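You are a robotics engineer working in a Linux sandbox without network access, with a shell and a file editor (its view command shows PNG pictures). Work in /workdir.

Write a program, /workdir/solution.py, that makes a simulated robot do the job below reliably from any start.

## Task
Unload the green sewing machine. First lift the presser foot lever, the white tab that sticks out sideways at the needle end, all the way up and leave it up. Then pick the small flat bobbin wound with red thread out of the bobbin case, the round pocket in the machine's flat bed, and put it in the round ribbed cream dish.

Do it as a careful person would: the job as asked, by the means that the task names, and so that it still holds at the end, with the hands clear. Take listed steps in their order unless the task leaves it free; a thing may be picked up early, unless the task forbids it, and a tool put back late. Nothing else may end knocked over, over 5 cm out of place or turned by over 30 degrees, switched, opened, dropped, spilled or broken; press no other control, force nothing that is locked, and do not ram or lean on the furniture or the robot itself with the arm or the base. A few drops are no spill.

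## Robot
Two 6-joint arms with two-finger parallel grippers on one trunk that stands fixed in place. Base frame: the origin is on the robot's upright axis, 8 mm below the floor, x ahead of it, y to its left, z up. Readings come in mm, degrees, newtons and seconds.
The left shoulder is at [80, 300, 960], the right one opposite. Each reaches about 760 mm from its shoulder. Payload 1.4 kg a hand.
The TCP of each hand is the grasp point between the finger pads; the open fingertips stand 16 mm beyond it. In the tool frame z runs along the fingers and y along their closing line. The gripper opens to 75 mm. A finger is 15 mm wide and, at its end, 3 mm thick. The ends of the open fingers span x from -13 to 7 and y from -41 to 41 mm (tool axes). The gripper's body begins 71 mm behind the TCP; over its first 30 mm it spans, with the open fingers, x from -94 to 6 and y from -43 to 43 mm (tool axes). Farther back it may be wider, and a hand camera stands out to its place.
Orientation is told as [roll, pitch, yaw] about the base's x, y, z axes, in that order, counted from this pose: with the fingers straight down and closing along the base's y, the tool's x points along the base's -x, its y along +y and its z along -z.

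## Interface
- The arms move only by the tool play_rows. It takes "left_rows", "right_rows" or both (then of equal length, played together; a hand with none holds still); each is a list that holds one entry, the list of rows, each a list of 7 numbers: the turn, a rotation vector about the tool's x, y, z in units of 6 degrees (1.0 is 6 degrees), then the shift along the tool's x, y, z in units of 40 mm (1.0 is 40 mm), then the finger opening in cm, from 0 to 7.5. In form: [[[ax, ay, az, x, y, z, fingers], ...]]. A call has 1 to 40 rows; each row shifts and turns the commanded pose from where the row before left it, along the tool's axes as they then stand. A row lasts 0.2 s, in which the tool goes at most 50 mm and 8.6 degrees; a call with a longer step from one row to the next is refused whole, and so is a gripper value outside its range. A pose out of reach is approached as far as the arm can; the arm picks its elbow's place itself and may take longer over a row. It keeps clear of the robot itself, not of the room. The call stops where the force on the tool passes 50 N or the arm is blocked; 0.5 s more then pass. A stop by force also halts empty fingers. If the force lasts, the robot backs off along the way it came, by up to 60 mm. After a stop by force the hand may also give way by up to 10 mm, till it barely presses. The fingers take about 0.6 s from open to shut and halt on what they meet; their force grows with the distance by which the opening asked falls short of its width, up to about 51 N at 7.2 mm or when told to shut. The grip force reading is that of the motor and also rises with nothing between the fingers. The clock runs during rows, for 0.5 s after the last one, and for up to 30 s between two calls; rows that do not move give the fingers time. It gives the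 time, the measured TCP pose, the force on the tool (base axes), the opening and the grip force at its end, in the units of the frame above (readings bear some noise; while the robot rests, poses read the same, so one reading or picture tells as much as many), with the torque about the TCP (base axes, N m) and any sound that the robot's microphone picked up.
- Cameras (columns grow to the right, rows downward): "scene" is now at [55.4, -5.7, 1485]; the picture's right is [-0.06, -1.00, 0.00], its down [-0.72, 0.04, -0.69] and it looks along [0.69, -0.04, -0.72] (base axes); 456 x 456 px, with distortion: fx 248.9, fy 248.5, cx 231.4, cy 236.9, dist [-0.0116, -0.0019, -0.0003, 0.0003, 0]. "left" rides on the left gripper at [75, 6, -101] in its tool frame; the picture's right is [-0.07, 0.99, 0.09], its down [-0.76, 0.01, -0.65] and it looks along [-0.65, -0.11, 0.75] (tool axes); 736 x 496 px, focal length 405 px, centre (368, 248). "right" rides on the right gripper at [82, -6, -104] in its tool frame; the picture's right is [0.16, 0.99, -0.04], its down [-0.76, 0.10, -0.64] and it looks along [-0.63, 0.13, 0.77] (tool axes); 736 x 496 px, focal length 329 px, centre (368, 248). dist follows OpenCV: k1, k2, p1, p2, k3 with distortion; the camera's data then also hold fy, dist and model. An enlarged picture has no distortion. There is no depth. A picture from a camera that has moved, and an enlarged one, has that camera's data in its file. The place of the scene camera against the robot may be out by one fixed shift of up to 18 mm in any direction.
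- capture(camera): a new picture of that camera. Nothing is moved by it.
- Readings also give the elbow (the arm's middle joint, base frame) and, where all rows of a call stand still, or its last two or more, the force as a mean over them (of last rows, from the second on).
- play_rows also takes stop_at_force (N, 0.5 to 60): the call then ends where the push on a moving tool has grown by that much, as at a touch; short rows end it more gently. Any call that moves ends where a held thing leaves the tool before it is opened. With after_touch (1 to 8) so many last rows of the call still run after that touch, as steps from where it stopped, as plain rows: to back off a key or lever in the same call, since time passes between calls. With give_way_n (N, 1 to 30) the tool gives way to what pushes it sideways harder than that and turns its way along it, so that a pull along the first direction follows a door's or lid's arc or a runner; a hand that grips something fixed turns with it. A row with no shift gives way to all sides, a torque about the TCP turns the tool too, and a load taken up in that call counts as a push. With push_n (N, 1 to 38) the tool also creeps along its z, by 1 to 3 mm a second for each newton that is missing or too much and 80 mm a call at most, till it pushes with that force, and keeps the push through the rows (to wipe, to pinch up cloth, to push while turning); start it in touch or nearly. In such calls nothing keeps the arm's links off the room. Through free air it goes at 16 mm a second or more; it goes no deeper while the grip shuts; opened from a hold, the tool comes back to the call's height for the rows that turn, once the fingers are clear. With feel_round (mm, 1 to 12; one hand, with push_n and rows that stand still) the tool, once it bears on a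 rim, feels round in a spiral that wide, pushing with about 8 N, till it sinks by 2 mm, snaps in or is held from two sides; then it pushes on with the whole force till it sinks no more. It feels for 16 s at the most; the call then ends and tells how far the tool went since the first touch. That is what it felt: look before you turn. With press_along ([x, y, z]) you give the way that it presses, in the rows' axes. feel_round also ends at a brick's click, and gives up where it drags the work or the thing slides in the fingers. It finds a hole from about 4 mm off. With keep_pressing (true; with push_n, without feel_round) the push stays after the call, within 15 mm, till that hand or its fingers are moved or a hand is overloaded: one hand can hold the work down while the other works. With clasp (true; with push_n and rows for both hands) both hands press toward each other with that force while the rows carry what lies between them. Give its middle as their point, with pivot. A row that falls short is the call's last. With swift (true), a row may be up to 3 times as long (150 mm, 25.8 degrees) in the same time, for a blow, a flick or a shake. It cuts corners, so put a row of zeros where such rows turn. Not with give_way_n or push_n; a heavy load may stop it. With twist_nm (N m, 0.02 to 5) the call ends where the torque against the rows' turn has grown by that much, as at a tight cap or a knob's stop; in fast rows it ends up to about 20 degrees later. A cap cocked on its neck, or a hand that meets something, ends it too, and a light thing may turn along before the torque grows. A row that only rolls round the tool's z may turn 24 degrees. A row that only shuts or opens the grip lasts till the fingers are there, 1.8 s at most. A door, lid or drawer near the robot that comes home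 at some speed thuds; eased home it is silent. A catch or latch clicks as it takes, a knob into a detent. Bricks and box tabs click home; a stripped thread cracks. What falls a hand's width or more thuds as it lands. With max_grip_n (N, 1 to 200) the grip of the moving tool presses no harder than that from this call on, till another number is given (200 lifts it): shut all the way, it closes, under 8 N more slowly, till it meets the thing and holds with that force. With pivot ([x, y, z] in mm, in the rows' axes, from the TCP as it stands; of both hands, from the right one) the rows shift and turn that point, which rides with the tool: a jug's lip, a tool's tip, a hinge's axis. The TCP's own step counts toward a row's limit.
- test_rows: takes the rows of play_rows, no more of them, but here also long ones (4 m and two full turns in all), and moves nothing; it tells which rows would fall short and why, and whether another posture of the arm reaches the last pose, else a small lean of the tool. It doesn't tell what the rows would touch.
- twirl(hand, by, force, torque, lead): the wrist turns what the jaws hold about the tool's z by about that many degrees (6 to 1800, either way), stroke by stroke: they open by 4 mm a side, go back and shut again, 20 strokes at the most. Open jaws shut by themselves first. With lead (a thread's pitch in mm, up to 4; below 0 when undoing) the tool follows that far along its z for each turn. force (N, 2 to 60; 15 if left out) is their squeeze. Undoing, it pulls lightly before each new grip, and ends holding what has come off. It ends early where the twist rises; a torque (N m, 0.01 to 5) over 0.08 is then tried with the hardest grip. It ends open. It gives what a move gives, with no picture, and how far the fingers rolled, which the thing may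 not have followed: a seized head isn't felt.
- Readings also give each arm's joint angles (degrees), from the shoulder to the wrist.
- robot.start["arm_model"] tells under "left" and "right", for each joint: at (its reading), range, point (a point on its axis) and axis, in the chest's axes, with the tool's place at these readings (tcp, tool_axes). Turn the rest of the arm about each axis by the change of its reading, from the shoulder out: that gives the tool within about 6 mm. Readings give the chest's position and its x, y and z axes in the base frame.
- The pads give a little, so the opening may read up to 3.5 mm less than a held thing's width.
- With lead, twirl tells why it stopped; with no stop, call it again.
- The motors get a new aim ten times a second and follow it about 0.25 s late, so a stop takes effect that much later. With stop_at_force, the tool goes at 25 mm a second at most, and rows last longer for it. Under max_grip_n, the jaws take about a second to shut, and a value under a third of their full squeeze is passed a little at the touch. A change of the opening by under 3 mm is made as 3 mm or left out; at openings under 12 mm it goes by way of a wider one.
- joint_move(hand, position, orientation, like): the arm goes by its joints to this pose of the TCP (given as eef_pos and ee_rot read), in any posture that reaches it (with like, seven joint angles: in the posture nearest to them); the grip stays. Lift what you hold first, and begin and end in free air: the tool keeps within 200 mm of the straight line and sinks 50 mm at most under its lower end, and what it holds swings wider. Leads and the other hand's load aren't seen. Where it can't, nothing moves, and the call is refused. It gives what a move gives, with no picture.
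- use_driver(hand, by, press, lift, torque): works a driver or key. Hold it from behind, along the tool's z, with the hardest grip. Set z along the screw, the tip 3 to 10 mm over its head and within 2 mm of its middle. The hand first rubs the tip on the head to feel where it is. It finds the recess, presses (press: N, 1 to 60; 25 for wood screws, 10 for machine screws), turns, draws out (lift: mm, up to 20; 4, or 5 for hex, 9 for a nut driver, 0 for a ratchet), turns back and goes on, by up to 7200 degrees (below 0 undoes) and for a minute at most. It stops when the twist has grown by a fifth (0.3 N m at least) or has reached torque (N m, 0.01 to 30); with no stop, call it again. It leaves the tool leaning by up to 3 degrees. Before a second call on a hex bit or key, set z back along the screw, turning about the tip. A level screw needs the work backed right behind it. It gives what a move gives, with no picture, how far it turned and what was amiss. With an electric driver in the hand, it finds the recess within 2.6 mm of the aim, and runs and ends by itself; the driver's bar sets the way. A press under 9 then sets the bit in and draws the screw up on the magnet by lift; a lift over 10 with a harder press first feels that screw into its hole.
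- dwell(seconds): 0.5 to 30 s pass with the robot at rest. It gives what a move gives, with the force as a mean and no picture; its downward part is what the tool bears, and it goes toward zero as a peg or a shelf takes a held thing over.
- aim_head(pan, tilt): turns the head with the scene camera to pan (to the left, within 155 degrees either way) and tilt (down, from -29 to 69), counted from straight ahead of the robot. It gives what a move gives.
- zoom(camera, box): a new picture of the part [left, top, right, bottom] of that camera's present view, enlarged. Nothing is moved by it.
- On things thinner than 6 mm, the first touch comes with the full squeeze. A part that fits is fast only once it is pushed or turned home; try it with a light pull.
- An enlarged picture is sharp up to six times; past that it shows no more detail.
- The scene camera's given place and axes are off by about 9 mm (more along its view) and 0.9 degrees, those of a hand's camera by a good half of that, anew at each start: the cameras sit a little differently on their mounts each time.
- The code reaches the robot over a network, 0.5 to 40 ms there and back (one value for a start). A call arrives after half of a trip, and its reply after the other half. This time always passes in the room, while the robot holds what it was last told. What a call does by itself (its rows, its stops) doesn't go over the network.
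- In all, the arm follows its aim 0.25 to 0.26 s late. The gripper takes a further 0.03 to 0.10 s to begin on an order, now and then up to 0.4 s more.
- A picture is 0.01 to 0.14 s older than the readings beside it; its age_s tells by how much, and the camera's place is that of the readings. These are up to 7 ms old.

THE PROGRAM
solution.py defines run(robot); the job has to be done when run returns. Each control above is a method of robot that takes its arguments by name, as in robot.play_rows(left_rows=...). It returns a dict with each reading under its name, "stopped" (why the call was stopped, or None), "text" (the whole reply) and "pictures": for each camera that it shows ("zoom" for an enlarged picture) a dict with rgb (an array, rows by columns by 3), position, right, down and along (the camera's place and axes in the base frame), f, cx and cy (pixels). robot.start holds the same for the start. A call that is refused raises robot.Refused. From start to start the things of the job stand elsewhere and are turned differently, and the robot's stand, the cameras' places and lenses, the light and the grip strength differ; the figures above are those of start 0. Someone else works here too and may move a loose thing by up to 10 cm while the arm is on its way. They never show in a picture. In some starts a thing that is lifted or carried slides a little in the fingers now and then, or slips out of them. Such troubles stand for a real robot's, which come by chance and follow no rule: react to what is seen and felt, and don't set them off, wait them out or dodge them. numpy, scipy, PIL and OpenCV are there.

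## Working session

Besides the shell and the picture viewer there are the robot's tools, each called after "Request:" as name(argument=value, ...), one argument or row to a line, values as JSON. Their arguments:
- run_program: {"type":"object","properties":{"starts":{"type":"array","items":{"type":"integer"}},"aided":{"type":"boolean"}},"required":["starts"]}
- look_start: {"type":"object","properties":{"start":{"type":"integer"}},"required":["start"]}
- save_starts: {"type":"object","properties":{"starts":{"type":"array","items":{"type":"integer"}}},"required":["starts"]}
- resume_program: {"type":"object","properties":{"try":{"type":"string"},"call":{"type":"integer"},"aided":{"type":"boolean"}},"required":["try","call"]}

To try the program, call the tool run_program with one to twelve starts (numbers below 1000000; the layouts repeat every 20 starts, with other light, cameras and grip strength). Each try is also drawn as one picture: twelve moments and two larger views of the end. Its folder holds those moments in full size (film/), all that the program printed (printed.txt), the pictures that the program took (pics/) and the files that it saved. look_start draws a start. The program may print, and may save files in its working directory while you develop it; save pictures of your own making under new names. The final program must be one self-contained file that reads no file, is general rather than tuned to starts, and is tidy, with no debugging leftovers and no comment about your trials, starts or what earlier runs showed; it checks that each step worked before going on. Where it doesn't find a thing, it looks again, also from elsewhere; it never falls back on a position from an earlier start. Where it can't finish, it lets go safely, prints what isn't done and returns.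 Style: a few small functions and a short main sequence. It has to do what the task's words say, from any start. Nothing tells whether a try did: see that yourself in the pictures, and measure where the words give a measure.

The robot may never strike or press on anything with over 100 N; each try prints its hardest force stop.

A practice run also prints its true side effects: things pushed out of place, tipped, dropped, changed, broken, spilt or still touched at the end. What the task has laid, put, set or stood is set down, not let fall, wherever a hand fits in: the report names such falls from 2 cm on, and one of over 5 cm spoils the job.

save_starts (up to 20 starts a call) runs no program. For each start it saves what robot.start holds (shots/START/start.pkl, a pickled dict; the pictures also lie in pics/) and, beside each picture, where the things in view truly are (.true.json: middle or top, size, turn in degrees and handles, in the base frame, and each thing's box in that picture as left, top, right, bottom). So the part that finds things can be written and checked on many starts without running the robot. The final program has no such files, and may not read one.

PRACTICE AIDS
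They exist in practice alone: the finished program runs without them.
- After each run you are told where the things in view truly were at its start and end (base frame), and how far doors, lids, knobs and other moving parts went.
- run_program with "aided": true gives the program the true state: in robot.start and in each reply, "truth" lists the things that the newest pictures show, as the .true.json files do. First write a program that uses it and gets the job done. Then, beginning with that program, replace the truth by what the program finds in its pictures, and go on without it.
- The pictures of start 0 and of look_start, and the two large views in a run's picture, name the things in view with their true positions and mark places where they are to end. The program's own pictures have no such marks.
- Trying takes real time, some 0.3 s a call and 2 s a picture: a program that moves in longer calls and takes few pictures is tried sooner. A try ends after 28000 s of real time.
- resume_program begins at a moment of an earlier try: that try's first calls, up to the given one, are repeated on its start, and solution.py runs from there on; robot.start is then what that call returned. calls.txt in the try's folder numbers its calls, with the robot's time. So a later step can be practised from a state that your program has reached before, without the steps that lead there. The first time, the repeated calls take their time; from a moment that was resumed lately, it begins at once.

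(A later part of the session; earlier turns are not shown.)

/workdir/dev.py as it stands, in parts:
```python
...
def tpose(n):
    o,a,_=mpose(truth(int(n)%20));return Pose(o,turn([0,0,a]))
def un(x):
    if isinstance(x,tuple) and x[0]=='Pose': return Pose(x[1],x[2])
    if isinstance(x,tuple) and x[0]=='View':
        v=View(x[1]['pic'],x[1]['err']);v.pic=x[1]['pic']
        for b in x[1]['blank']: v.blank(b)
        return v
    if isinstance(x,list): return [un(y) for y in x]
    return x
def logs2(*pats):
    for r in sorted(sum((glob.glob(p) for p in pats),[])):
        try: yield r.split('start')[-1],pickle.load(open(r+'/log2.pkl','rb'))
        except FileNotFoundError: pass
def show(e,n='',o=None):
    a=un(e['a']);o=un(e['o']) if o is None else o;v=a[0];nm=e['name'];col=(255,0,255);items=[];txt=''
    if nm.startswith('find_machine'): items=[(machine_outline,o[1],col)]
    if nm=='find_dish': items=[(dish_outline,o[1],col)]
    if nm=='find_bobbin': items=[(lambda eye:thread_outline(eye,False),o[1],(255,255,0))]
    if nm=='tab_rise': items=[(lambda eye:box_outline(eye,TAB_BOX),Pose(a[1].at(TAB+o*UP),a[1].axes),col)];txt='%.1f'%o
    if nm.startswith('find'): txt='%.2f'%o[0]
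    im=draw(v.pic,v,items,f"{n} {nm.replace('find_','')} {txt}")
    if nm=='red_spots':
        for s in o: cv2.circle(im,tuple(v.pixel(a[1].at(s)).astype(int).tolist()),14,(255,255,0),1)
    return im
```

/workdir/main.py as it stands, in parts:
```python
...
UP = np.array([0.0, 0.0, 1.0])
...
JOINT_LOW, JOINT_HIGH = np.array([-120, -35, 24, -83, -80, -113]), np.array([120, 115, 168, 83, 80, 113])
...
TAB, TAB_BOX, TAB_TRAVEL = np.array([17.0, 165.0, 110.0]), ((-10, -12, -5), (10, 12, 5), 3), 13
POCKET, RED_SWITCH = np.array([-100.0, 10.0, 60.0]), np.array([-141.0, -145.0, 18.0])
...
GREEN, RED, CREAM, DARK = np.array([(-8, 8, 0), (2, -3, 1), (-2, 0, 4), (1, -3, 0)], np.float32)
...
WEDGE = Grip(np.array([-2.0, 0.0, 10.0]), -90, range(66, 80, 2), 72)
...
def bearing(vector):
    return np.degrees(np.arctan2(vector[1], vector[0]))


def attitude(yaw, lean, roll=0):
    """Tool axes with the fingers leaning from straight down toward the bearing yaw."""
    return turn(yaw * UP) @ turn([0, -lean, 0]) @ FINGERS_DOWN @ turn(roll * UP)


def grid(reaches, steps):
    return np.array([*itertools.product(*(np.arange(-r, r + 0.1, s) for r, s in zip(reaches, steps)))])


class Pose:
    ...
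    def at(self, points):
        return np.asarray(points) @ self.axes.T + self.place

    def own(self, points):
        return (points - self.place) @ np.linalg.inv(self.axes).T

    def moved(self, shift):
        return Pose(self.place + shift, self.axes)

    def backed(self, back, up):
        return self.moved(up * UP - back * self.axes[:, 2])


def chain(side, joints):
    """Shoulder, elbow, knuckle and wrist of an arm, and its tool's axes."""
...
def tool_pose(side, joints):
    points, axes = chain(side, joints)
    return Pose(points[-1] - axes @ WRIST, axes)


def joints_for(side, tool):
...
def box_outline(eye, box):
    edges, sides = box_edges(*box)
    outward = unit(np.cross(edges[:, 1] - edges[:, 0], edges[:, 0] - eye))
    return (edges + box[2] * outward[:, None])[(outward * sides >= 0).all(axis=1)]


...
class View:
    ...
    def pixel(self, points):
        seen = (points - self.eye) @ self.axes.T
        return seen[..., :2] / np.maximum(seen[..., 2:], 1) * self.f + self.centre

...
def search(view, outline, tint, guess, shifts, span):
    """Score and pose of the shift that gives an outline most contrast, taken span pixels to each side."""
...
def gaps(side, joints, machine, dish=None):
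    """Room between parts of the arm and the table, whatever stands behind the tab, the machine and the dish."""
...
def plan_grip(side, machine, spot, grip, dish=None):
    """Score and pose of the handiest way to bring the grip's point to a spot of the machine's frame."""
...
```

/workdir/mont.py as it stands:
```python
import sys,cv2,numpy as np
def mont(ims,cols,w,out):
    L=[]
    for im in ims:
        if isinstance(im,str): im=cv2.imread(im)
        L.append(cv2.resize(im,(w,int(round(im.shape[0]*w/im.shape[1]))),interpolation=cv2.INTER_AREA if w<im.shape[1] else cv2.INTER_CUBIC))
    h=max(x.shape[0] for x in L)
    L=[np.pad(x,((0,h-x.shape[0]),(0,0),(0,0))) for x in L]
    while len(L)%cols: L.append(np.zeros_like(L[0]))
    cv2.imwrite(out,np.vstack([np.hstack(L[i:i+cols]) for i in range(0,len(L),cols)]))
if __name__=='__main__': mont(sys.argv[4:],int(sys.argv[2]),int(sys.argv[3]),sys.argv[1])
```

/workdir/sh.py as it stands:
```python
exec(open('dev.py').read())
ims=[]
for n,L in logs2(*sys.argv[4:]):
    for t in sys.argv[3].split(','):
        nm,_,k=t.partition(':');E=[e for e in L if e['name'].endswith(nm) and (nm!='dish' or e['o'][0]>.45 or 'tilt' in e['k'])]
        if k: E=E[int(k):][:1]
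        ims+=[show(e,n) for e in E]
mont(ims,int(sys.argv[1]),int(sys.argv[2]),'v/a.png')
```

View /workdir/v/a.png

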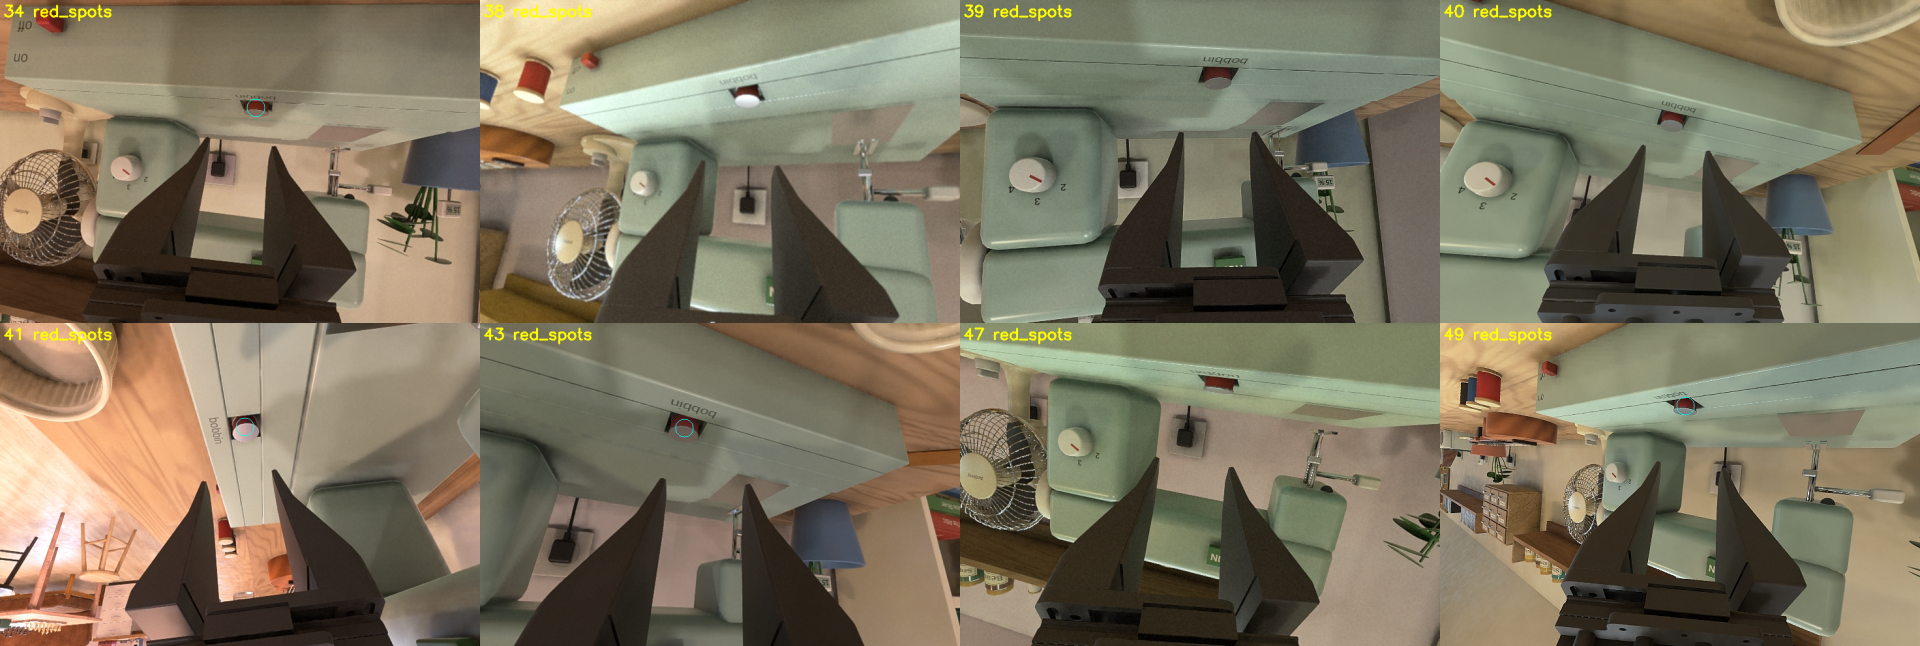

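```bash
cd /workdir && cat > t9.py <<'E'
exec(open('dev.py').read())
ims=[]
for n,L in logs2('runs/012*'):
    E=[e for e in L if e['name']=='red_spots'];out=[]
    for i,e in enumerate(E):
        v,m=un(e['a']);R=v.colours@RED
        p=v.pixel(m.at(POCKET));k=v.f/np.linalg.norm(m.at(POCKET)-v.eye)*18
        x0,y0,x1,y1=np.clip(np.r_[p-k,p+k],0,None).astype(int)
        c=R[y0:y1,x0:x1]
        out.append('%.2f/%.2f/%.2f'%(np.nanpercentile(c,98) if c.size else 0,np.nanmedian(R),np.nanpercentile(R,99)))
        if i in(1,len(E)-2):
            im=v.pic['rgb'][:,:,::-1].copy();cv2.putText(im,n,(5,25),0,.8,(0,255,255),2)
            ims+=[im,cv2.applyColorMap((np.nan_to_num(R)/2*255).clip(0,255).astype(np.uint8),cv2.COLORMAP_JET)]
    print(n,*out)
mont(ims,8,250,'v/a.png')
E
python t9.py
```

```text
32 0.86/-0.41/-0.09 0.81/-0.25/0.03 0.86/-0.23/-0.09 0.79/-0.25/0.03
33 1.57/0.02/0.36 1.35/0.15/0.68 1.38/-0.31/0.69 0.00/0.19/0.42 -0.13/0.15/0.68
34 0.95/-0.39/0.04 0.78/-0.05/0.06 1.43/-0.01/0.40 0.00/-0.02/0.06 -0.39/-0.05/0.06
36 1.31/-0.16/0.02 1.22/-0.11/0.18 -0.37/-0.11/0.06 1.23/-0.11/0.17
37 1.07/-0.38/-0.01 0.99/-0.09/0.01 0.00/-0.05/0.01 0.97/-0.09/0.01
38 0.93/-0.27/0.05 0.86/-0.08/0.37 0.96/-0.20/0.31 0.00/0.04/0.39 0.82/-0.08/0.38
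39 1.50/-0.14/0.38 1.33/0.17/0.63 1.23/-0.27/0.13 1.54/0.31/0.66 1.38/0.17/0.63
40 1.62/-0.23/0.20 1.51/0.01/0.22 1.28/-0.28/0.34 1.66/0.07/0.22 1.51/0.01/0.23
41 1.45/0.06/0.25 1.31/0.11/0.23 1.83/0.07/0.77 -0.14/0.12/0.20 -0.14/0.10/0.23
43 1.61/-0.22/0.30 1.47/0.23/0.43 1.57/-0.12/0.30 -0.24/0.25/0.46 -0.23/0.22/0.42
47 1.06/-0.29/0.11 0.95/-0.05/0.26 1.20/-0.22/0.16 1.04/-0.03/0.11 0.93/-0.05/0.27
49 1.33/-0.14/0.18 1.13/0.07/0.48 1.61/-0.03/0.65 0.00/0.18/0.49 -0.17/0.07/0.48
```

View /workdir/v/a.png

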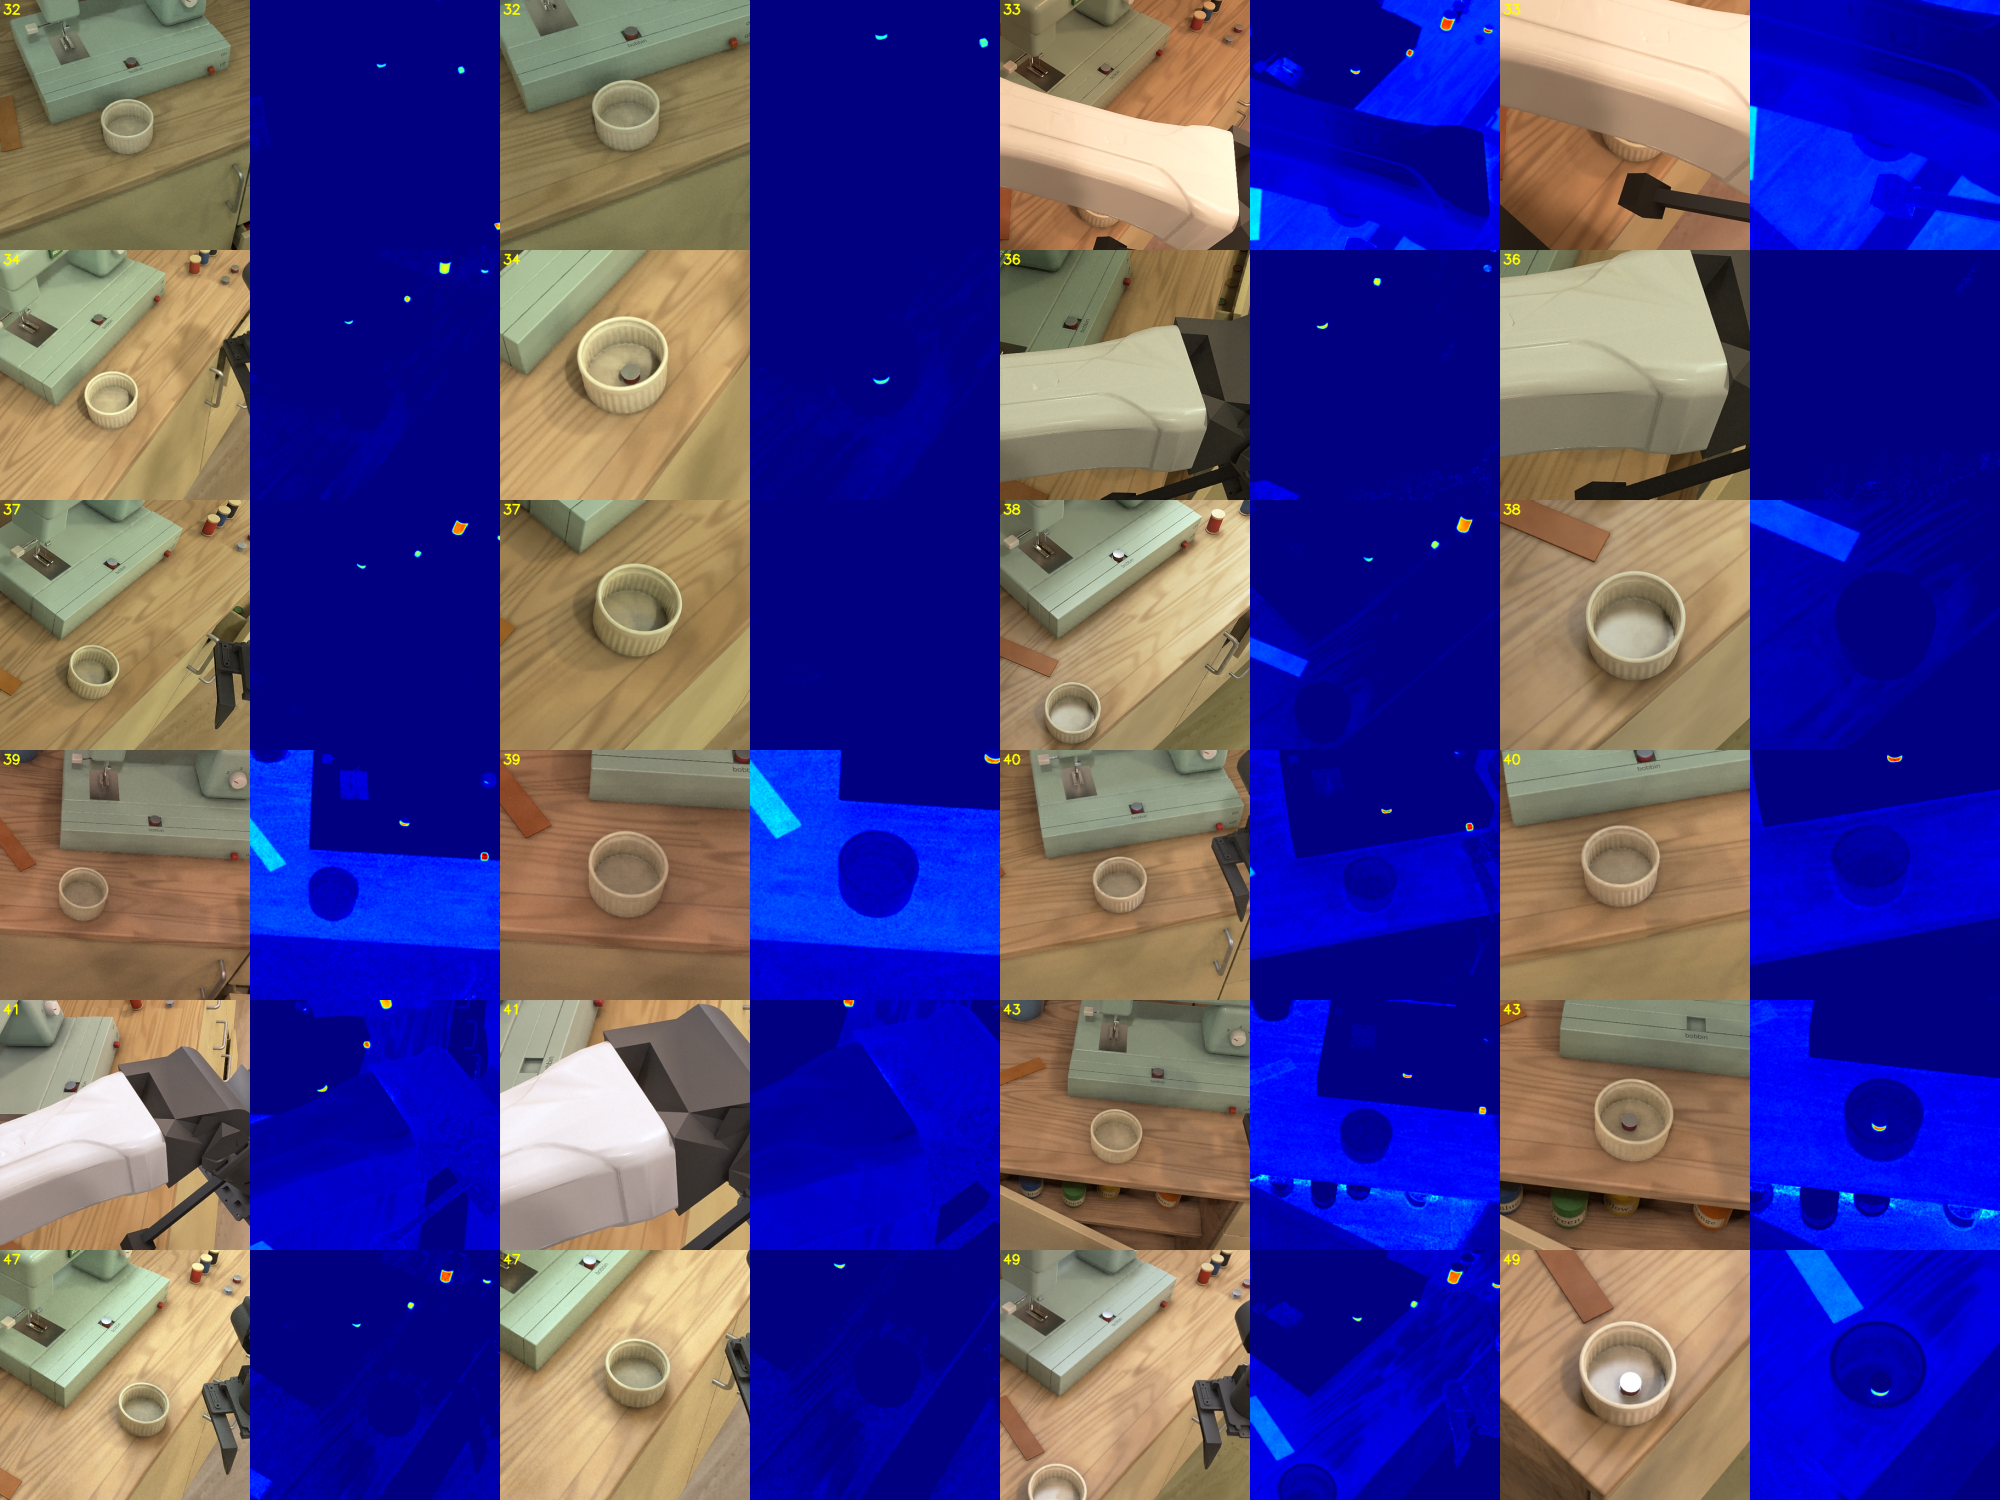

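```bash
cd /workdir && for n in 33 34 41 43 49; do echo "== $n"; grep -E "reach|pick_bobbin|place_bobbin|find_bobbin" runs/012_start$n/printed.txt | sed -E 's/^ *#[0-9]+ [0-9.]+ [lr] ([a-z]+)\/([a-z]{2})[a-z_]* \[[^]]*\] e (\[[^]]*\]).*/\1.\2\3/; s/ up .*//; s/line.re/\n/' | tr '\n' ' ' | sed 's/reach\...//g'; echo; done; python - <<'E'
exec(open('/workdir/dev.py').read())
for x,z,l in((240,900,0),(240,930,0),(250,930,10),(220,900,0),(260,900,10)):
    j=joints_for('left',Pose([x,300,z],attitude(0,l)));print(x,z,l,j,chain('left',j)[0][1:3])
E
```

```text
== 33
 [-2.3,-1.3,-2.3] [0.1,0.3,-0.0]  [-1.5,-0.3,-2.1] [-0.9,0.0,1.0] find_bobbin 0.65 [573.1,363.7,838.8]  [0.2,-0.1,1.0] find_bobbin 0.65 [574.3,365.1,835.5]  [-0.9,-0.5,0.1] line.pi[0.6,0.4,5.1] fingers.pi[1.2,1.3,5.0] line.pi[-1.9,0.2,-3.7]  [-2.4,0.5,-2.5] [-1.4,0.3,-0.8] [0.8,-0.9,-0.2]  [-1.6,0.3,-0.4] [-0.2,0.3,-1.1] line.pl[4.0,-1.2,4.4] fingers.pl[2.8,-0.5,2.3] line.pl[-1.8,1.1,-2.2] find_bobbin 0.53 [360.4,197.6,777.5] 
== 34
 [-0.1,-2.1,0.1] [-0.1,-0.2,0.3]  [-0.3,-1.8,0.4] [0.2,-0.3,-0.1] find_bobbin 0.82 [706.2,-66.2,840.2]  [-0.0,-1.8,0.2] [0.1,-1.0,0.5] find_bobbin 0.85 [707.6,-64.0,839.6]  [1.7,-0.9,6.1] [-1.3,-1.3,-3.5] [0.4,-0.7,-1.8] line.pi[7.7,1.6,6.2] fingers.pi[7.9,1.9,5.9] line.pi[-0.5,0.5,-2.8]  [-0.8,-1.1,1.5] [-0.2,-0.8,-0.5]  [0.5,-0.2,2.9] [-0.9,-0.4,-2.0] [1.0,0.1,1.2] line.pl[0.4,-0.8,4.9] fingers.pl[0.9,-1.3,5.4] line.pl[-1.6,-1.6,-6.3] find_bobbin 0.48 [526.2,-63.5,794.1] 
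== 41
 [-1.3,-1.6,-1.6] [1.0,0.6,1.1]  [-2.5,-0.9,-1.1] [0.3,-0.0,0.4] find_bobbin 0.64 [583.6,330.0,833.1]  [0.0,-0.1,-0.0] find_bobbin 0.7 [583.3,331.3,833.3]  [0.7,0.1,-0.1] line.pi[1.1,0.1,4.6] fingers.pi[1.2,0.9,4.6] line.pi[-1.6,0.5,-4.1]  [-1.6,-1.3,-0.9] [1.2,-0.5,0.4]  [0.1,-1.6,0.5] [-0.7,-0.5,-0.8] line.pl[2.5,-2.0,6.2] fingers.pl[0.6,-1.7,0.6] line.pl[-0.8,-0.9,-3.0] find_bobbin 0.69 [512.3,203.8,780.2] 
== 43
 [-1.7,0.1,-0.8] [0.4,-0.2,1.3]  [-0.9,-1.0,0.6] find_bobbin 0.81 [668.0,-115.4,863.2]  [1.5,0.5,2.5] [-0.6,0.2,-1.3] find_bobbin 0.86 [673.3,-118.9,862.6]  [0.1,1.3,2.6] [-0.9,0.3,-2.0] [-0.9,0.2,-1.5] line.pi[1.1,0.8,6.2] fingers.pi[0.9,-0.3,6.0] line.pi[-0.1,-0.8,1.2]  [1.7,-0.2,0.9] [-1.5,0.0,-4.0] [-1.6,-1.2,-1.9] [0.5,1.2,2.0]  [-0.6,0.2,0.7] line.pl[-0.5,0.7,4.3] fingers.pl[-1.8,-0.4,-0.5] line.pl[0.3,-0.1,1.6] find_bobbin 0.71 [534.6,-29.1,812.6] 
== 49
 [1.0,-1.4,0.2] [0.1,0.6,-0.3]  [-1.2,-0.2,0.3] find_bobbin 0.85 [737.9,-142.6,838.6]  [0.2,-1.2,1.4] find_bobbin 0.86 [739.7,-147.7,842.8]  [0.6,-0.7,0.2] line.pi[3.6,-0.1,5.1] fingers.pi[3.9,-1.3,5.3] line.pi[0.7,-0.7,3.4]  [-0.2,-1.8,-1.7] [-1.0,-2.0,-1.1] [-0.2,0.0,0.5]  [-0.8,-0.4,-0.5] line.pl[6.6,4.9,9.3] fingers.pl[3.3,2.5,1.6] line.pl[-1.1,-1.3,-2.6] find_bobbin 0.53 [371.5,-46.7,797.8] 
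240 900 0 [  0.   -7.6 130.2  57.4  -0.    0. ] [[  45.1  300.  1221.7]
 [ 283.9  300.  1140.3]]
240 930 0 [  0.   -9.5 124.7  64.8  -0.    0. ] [[  36.6  300.  1220.4]
 [ 283.9  300.  1170.3]]
250 930 10 [  0.  -17.2 129.6  57.6  -0.    0. ] [[   2.1  300.  1212.2]
 [ 251.5  300.  1174.3]]
220 900 0 [  0.  -12.3 134.   58.3  -0.    0. ] [[  23.8  300.  1218. ]
 [ 263.9  300.  1140.3]]
260 900 10 [  0.  -13.2 133.7  49.5  -0.    0. ] [[  19.9  300.  1217.1]
 [ 261.5  300.  1144.3]]
```

View /workdir/runs/012_start49/film.png

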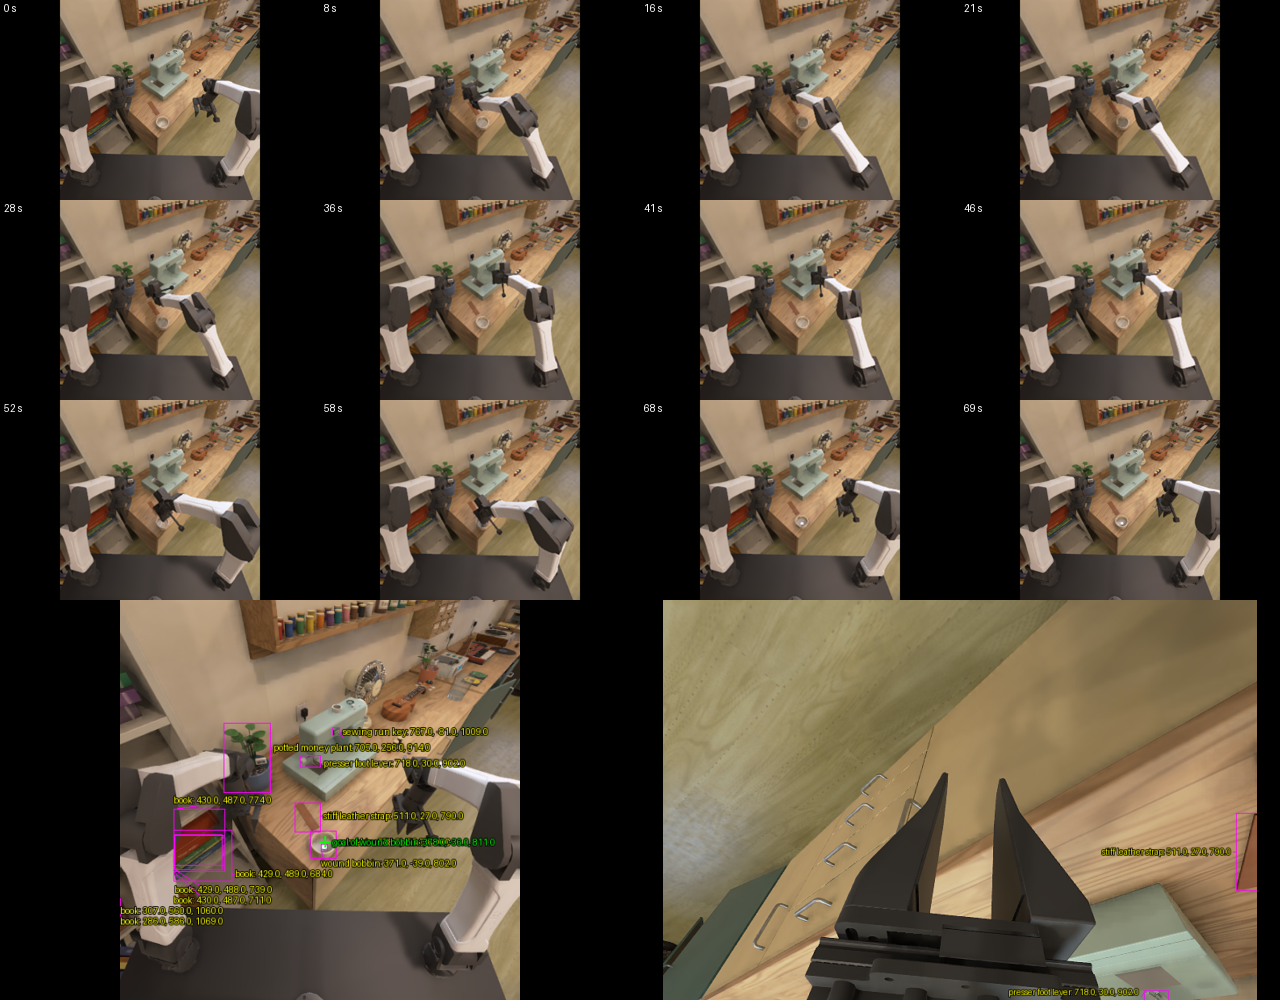

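```bash
cd /workdir && cat > t10.py <<'E'
exec(open('dev.py').read())
def tab_rise2(view, machine, boxes):
    def outline(eye):
        return np.concatenate([box_outline(eye, box) for box in boxes])
    shifts = (grid((0, 2, 10), (2, 1, 0.5)) + TAB_TRAVEL / 2 * UP) @ machine.axes.T
    s, start = search(view, outline, None, Pose(machine.at(TAB), machine.axes), shifts, 1.5)
    return machine.own(start.place)[2] - TAB[2]
for n,L in logs2('runs/011*','runs/012*'):
    E=[e for e in L if e['name']=='find_machine_near'][:3];out=[]
    for boxes in ([TAB_BOX],[TAB_BOX,((-2.5,-45,-2.5),(2.5,-10,2.5),2)],[TAB_BOX,((-3,-45,-3),(3,-10,3),2.5)]):
        out.append(np.array([tab_rise2(un(e['a'])[0],un(e['o'])[1],boxes) for e in E]))
    print(n,*out)
E
python t10.py
```

```text
30 [-0.5 -1.5 12.5] [-2.5 -2.  12.5] [-1.5 -2.  12. ]
31 [-1.5 -1.  12.5] [-1. -2. 12.] [-2.  -1.5 12. ]
35 [-0.  -0.5 12.5] [-1.  -1.5 11. ] [-1. -1. 12.]
32 [-1.5 -3.   9.5] [-1.5 -2.5 10. ] [-1.5 -1.5 11.5]
33 [-1.  -2.5 10.5] [-1.5 -2.5 10.5] [-1.5 -1.  12. ]
34 [-0.5 -0.5 13. ] [-0.5 -0.5 12.5] [-1.  -1.  12.5]
36 [-1. -1.  3.] [-1.5 -1.5  6.5] [-1.5 -1.5  6.5]
37 [-1.5 -1.5 11.5] [-2.  -1.5 11.5] [-2.  -1.5 11.5]
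38 [-1.5 -1.  12. ] [-1.  -0.5 12. ] [-0.5 -0.5 11.5]
39 [-1.  -0.5 12.5] [-1.  -0.5 12.5] [-1. -1. 12.]
40 [-0.5 -0.5 13. ] [-1. -1. 13.] [-1.  -1.  12.5]
41 [-1.  -3.  10.5] [-1.5 -2.5 12. ] [-1.5 -1.5 12. ]
43 [-0.5 -0.5 11. ] [-1.  -1.5 11. ] [-1.  -1.  11.5]
47 [-0.5 -1.  12.5] [-0.5 -1.  12.5] [-1.  -1.5 12. ]
49 [-1. -1. 12.] [-1.  -1.5 12.5] [-1.5 -1.5 12. ]
```

```bash
cd /workdir && cat t8.py; cat > t11.py <<'E'
exec(open('dev.py').read())
for n in (16,13,1,2):
    m=tpose(n);spot=TAB-25*UP
    s,w=plan_grip('left',m,spot,WEDGE)
    print(n,round(s),'yaw',bearing(m.axes.T@w.axes[:,2]).round(),'lean',np.degrees(np.arccos(-w.axes[2,2])).round())
    for b,u in((0,0),(20,0),(40,0),(70,5),(85,22)):
        t=w.backed(b,u);j=joints_for('left',t);print('   ',b,j,tool_pose('left',j.clip(JOINT_LOW,JOINT_HIGH)).place-t.place)
print([j['range'] for j in start(0)['arm_model']['left']['joints']] if 'joints' in start(0)['arm_model']['left'] else start(0)['arm_model']['left'].keys())
E
python t11.py; python sh.py 3 640 machine_near 'runs/012_start36'
```

```text
exec(open('dev.py').read())
np.set_printoptions(precision=0)
def yl(M,T):
    z=T.axes[:,2]@M.axes;return int(bearing(z)),int(round(np.degrees(np.arccos(-z[2]))))
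for i in range(20):
    M=tpose(i);d=truth(i);r=d['ramekin'];D=Pose(M.own(np.r_[r['centre'][:2],M.place[2]]),np.eye(3));t=time.time();o=f'{i:2}'
    for spot,g,bk,dish in ((TAB-26*UP,WEDGE,(90,25),D),(POCKET,PINCH,(60,20),D),(D.place+14*UP,PINCH,(50,35),None)):
        if dish: s,T,side=best((*plan_grip(sd,M,spot,g,dish),sd) for sd in ARM_BASE)
        else: s,T=plan_grip(side,M,spot,g)
        q=joints_for(side,T);F=T.backed(*bk);qf=joints_for(side,F)
        sh=lambda q,T:int(np.linalg.norm(tool_pose(side,q.clip(JOINT_LOW,JOINT_HIGH)).place-T.place))
        o+=f' | {side[0]} {yl(M,T)} {q[1:].astype(int).tolist()} sh{sh(q,T)},{sh(qf,F)} g{int(gaps(side,q,M,dish)[2:].min())}'.replace(', ',',')
        if g is WEDGE and 'potted money plant' in d:
            o+=' pl%d'%(np.linalg.norm((T.at(HAND_BALLS[:,:3])-d['potted money plant']['centre'])[:,:2],axis=1)-HAND_BALLS[:,3]).min()
    print(o)
print(time.time()-t,truth(10)['potted money plant'])
16 -1713 yaw -36.0 lean 66.0
    0 [  15.7   18.   164.8  -63.3   34.6 -107.9] [-0. -0.  0.]
    20 [  12.5   12.4  167.7  -59.3   37.4 -109.9] [-0. -0.  0.]
    40 [   8.7    5.7  170.1  -53.5   40.6 -112.4] [12.4  1.9 10.4]
    70 [   2.1   -8.6  171.9  -37.4   46.1 -117.6] [20.8 -0.3 18.9]
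    85 [  -1.8  -22.   169.8  -19.3   49.2 -121. ] [ 7.4 -2.1  5.9]
13 -1454 yaw -38.0 lean 66.0
    0 [  20.4   19.2  158.7  -60.6   27.6 -103.5] [-0. -0.  0.]
    20 [  18.1   14.1  162.1  -58.3   29.7 -104.7] [-0. -0.  0.]
    40 [  15.4    8.4  165.1  -54.8   32.1 -106.2] [-0. -0.  0.]
    70 [  10.5   -4.   168.4  -44.1   36.3 -109.1] [2.2 0.4 2.3]
    85 [   7.7  -16.7  167.6  -29.5   38.7 -110.9] [0. 0. 0.]
1 -1371 yaw -36.0 lean 66.0
    0 [  17.1   21.3  155.7  -59.7   27.3 -103.3] [0. 0. 0.]
    20 [  14.9   16.5  159.1  -57.8   29.3 -104.4] [ 0. -0. -0.]
    40 [  12.4   11.2  162.3  -55.    31.5 -105.8] [ 0. -0.  0.]
    70 [   8.    -0.1  165.9  -45.9   35.4 -108.4] [-0.  0.  0.]
    85 [   5.4  -11.9  165.6  -32.8   37.6 -110.1] [-0.  0. -0.]
2 -1501 yaw -40.0 lean 66.0
    0 [  16.6   20.3  158.6  -61.6   27.6 -103.5] [0. 0. 0.]
    20 [  14.3   15.4  162.1  -59.5   29.7 -104.7] [0. 0. 0.]
    40 [  11.6    9.7  165.1  -56.2   32.  -106.2] [0. 0. 0.]
    70 [   6.8   -2.6  168.6  -45.7   36.2 -109.1] [3.2 0.4 3.3]
    85 [   3.9  -15.4  167.9  -31.1   38.7 -110.9] [-0.  0. -0.]
dict_keys(['at', 'range', 'point', 'axis', 'slides', 'tcp', 'tool_axes'])
```

View /workdir/v/a.png

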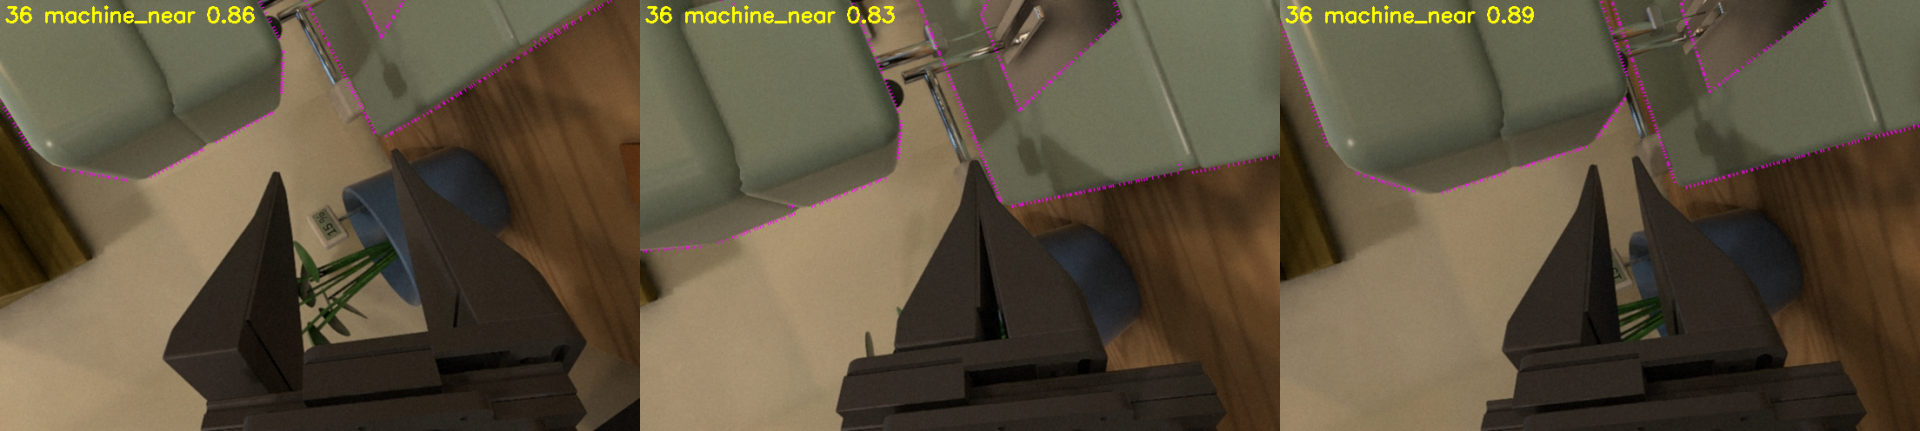

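```bash
cd /workdir && cat > t11.py <<'E'
exec(open('dev.py').read())
print(start(0)['arm_model']['left']['range'])
np.set_printoptions(precision=0)
m=tpose(16);m=m.moved(np.array([398,463,882])-m.at(TAB));spot=TAB-25*UP
for lean in (58,62,66):
  for yaw in (-56,-48,-40,-32,-24,-16):
    axes=m.axes@attitude(yaw,lean,-90);w=Pose(m.at(spot)-axes@WEDGE.point,axes);o=[]
    for b in (0,40,70):
        t=w.backed(b,0);j=joints_for('left',t);o+=[j.astype(int),int(np.linalg.norm(tool_pose('left',j.clip(JOINT_LOW,JOINT_HIGH)).place-t.place))]
    print(lean,yaw,*o,gaps('left',joints_for('left',w),m).min().round())
E
python t11.py; grep -n "joint angles" -r runs/012_start36/calls.txt | head -2; grep -h -o "out of reach.*" runs/*/printed.txt | head -5
```

```text
[[-148.0, 173.0], [-88.0, 118.0], [0.0, 0.0], [2.0, 175.0], [-88.0, 88.0], [2.0, 178.0], [-118.0, 118.0]]
58 -56 [ 30   8 161 -48   2 -91] 0 [ 30  -7 167 -38   3 -91] 0 [ 29 -21 170 -26   3 -92] 22 -15.0
58 -48 [ 25   7 162 -46  14 -99] 0 [  22   -7  167  -36   16 -100] 0 [  19  -21  169  -23   19 -102] 15 -2.0
58 -40 [  19    7  160  -42   25 -107] 0 [  14   -6  164  -30   29 -110] 0 [   9  -18  166  -18   33 -114] 0 1.0
58 -32 [  14    7  157  -35   35 -116] 2 [   8   -4  160  -22   40 -122] 6 [   2  -13  160   -9   44 -127] 11 1.0
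58 -24 [  10    9  153  -24   44 -127] 11 [   3    0  153   -9   48 -135] 17 [  -2   -5  152    3   52 -143] 23 1.0
58 -16 [   6   11  146  -10   51 -141] 21 [   0    5  145    6   54 -152] 29 [  -6    2  142   20   56 -162] 36 1.0
62 -56 [ 30  13 164 -59   2 -91] 0 [ 30  -1 171 -51   3 -91] 27 [ 29 -17 175 -39   3 -92] 61 -12.0
62 -48 [ 24  12 164 -58  15 -98] 0 [ 21  -2 171 -49  17 -99] 24 [  18  -17  174  -36   20 -101] 53 1.0
62 -40 [  18   12  163  -53   27 -105] 0 [  13   -1  168  -43   31 -109] 3 [   7  -14  170  -30   36 -112] 22 1.0
62 -32 [  13   11  160  -45   38 -114] 1 [   6    0  163  -32   43 -120] 5 [   0   -9  164  -19   48 -126] 10 1.0
62 -24 [   9   12  155  -33   47 -125] 9 [   1    2  156  -18   52 -134] 16 [  -5   -3  155   -3   56 -143] 23 1.0
62 -16 [   5   13  148  -17   55 -139] 20 [  -2    7  146    1   59 -152] 29 [  -8    5  143   16   61 -163] 37 1.0
66 -56 [ 30  19 166 -71   2 -91] 0 [ 30   7 174 -67   3 -91] 48 [ 29  -7 179 -58   4 -91] 91 -9.0
66 -48 [ 24  18 166 -70  16 -97] 0 [ 20   6 174 -64  19 -98] 46 [  16   -8  178  -54   22 -100] 84 -0.0
66 -40 [  18   17  165  -65   28 -104] 0 [  12    5  171  -57   34 -107] 26 [   6   -7  174  -45   39 -111] 52 -0.0
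66 -32 [  12   16  162  -56   40 -112] 0 [   5    5  166  -45   46 -118] 4 [  -1   -4  167  -31   52 -124] 9 -0.0
66 -24 [   7   16  157  -43   50 -123] 7 [   0    6  158  -27   56 -132] 14 [  -7    0  157  -11   60 -143] 22 -0.0
66 -16 [   4   16  150  -25   58 -137] 18 [  -3   10  148   -4   63 -151] 29 [ -10    8  144   13   65 -165] 38 -0.0
out of reach, approached as far as the arm can:row 2 (row 2: joint 6 at its end (1 is at the shoulder); short by 10.0 mm and 0.0 degrees)', "left joints allow a turn about the tool's z of:[240.0, 0.0]"]
out of reach, approached as far as the arm can:row 4 (row 4: the arm is stretched; short by 0.0 mm and 0.0 degrees)
out of reach, approached as far as the arm can:row 1 (row 1: the arm is stretched; short by 0.0 mm and 0.0 degrees)
```

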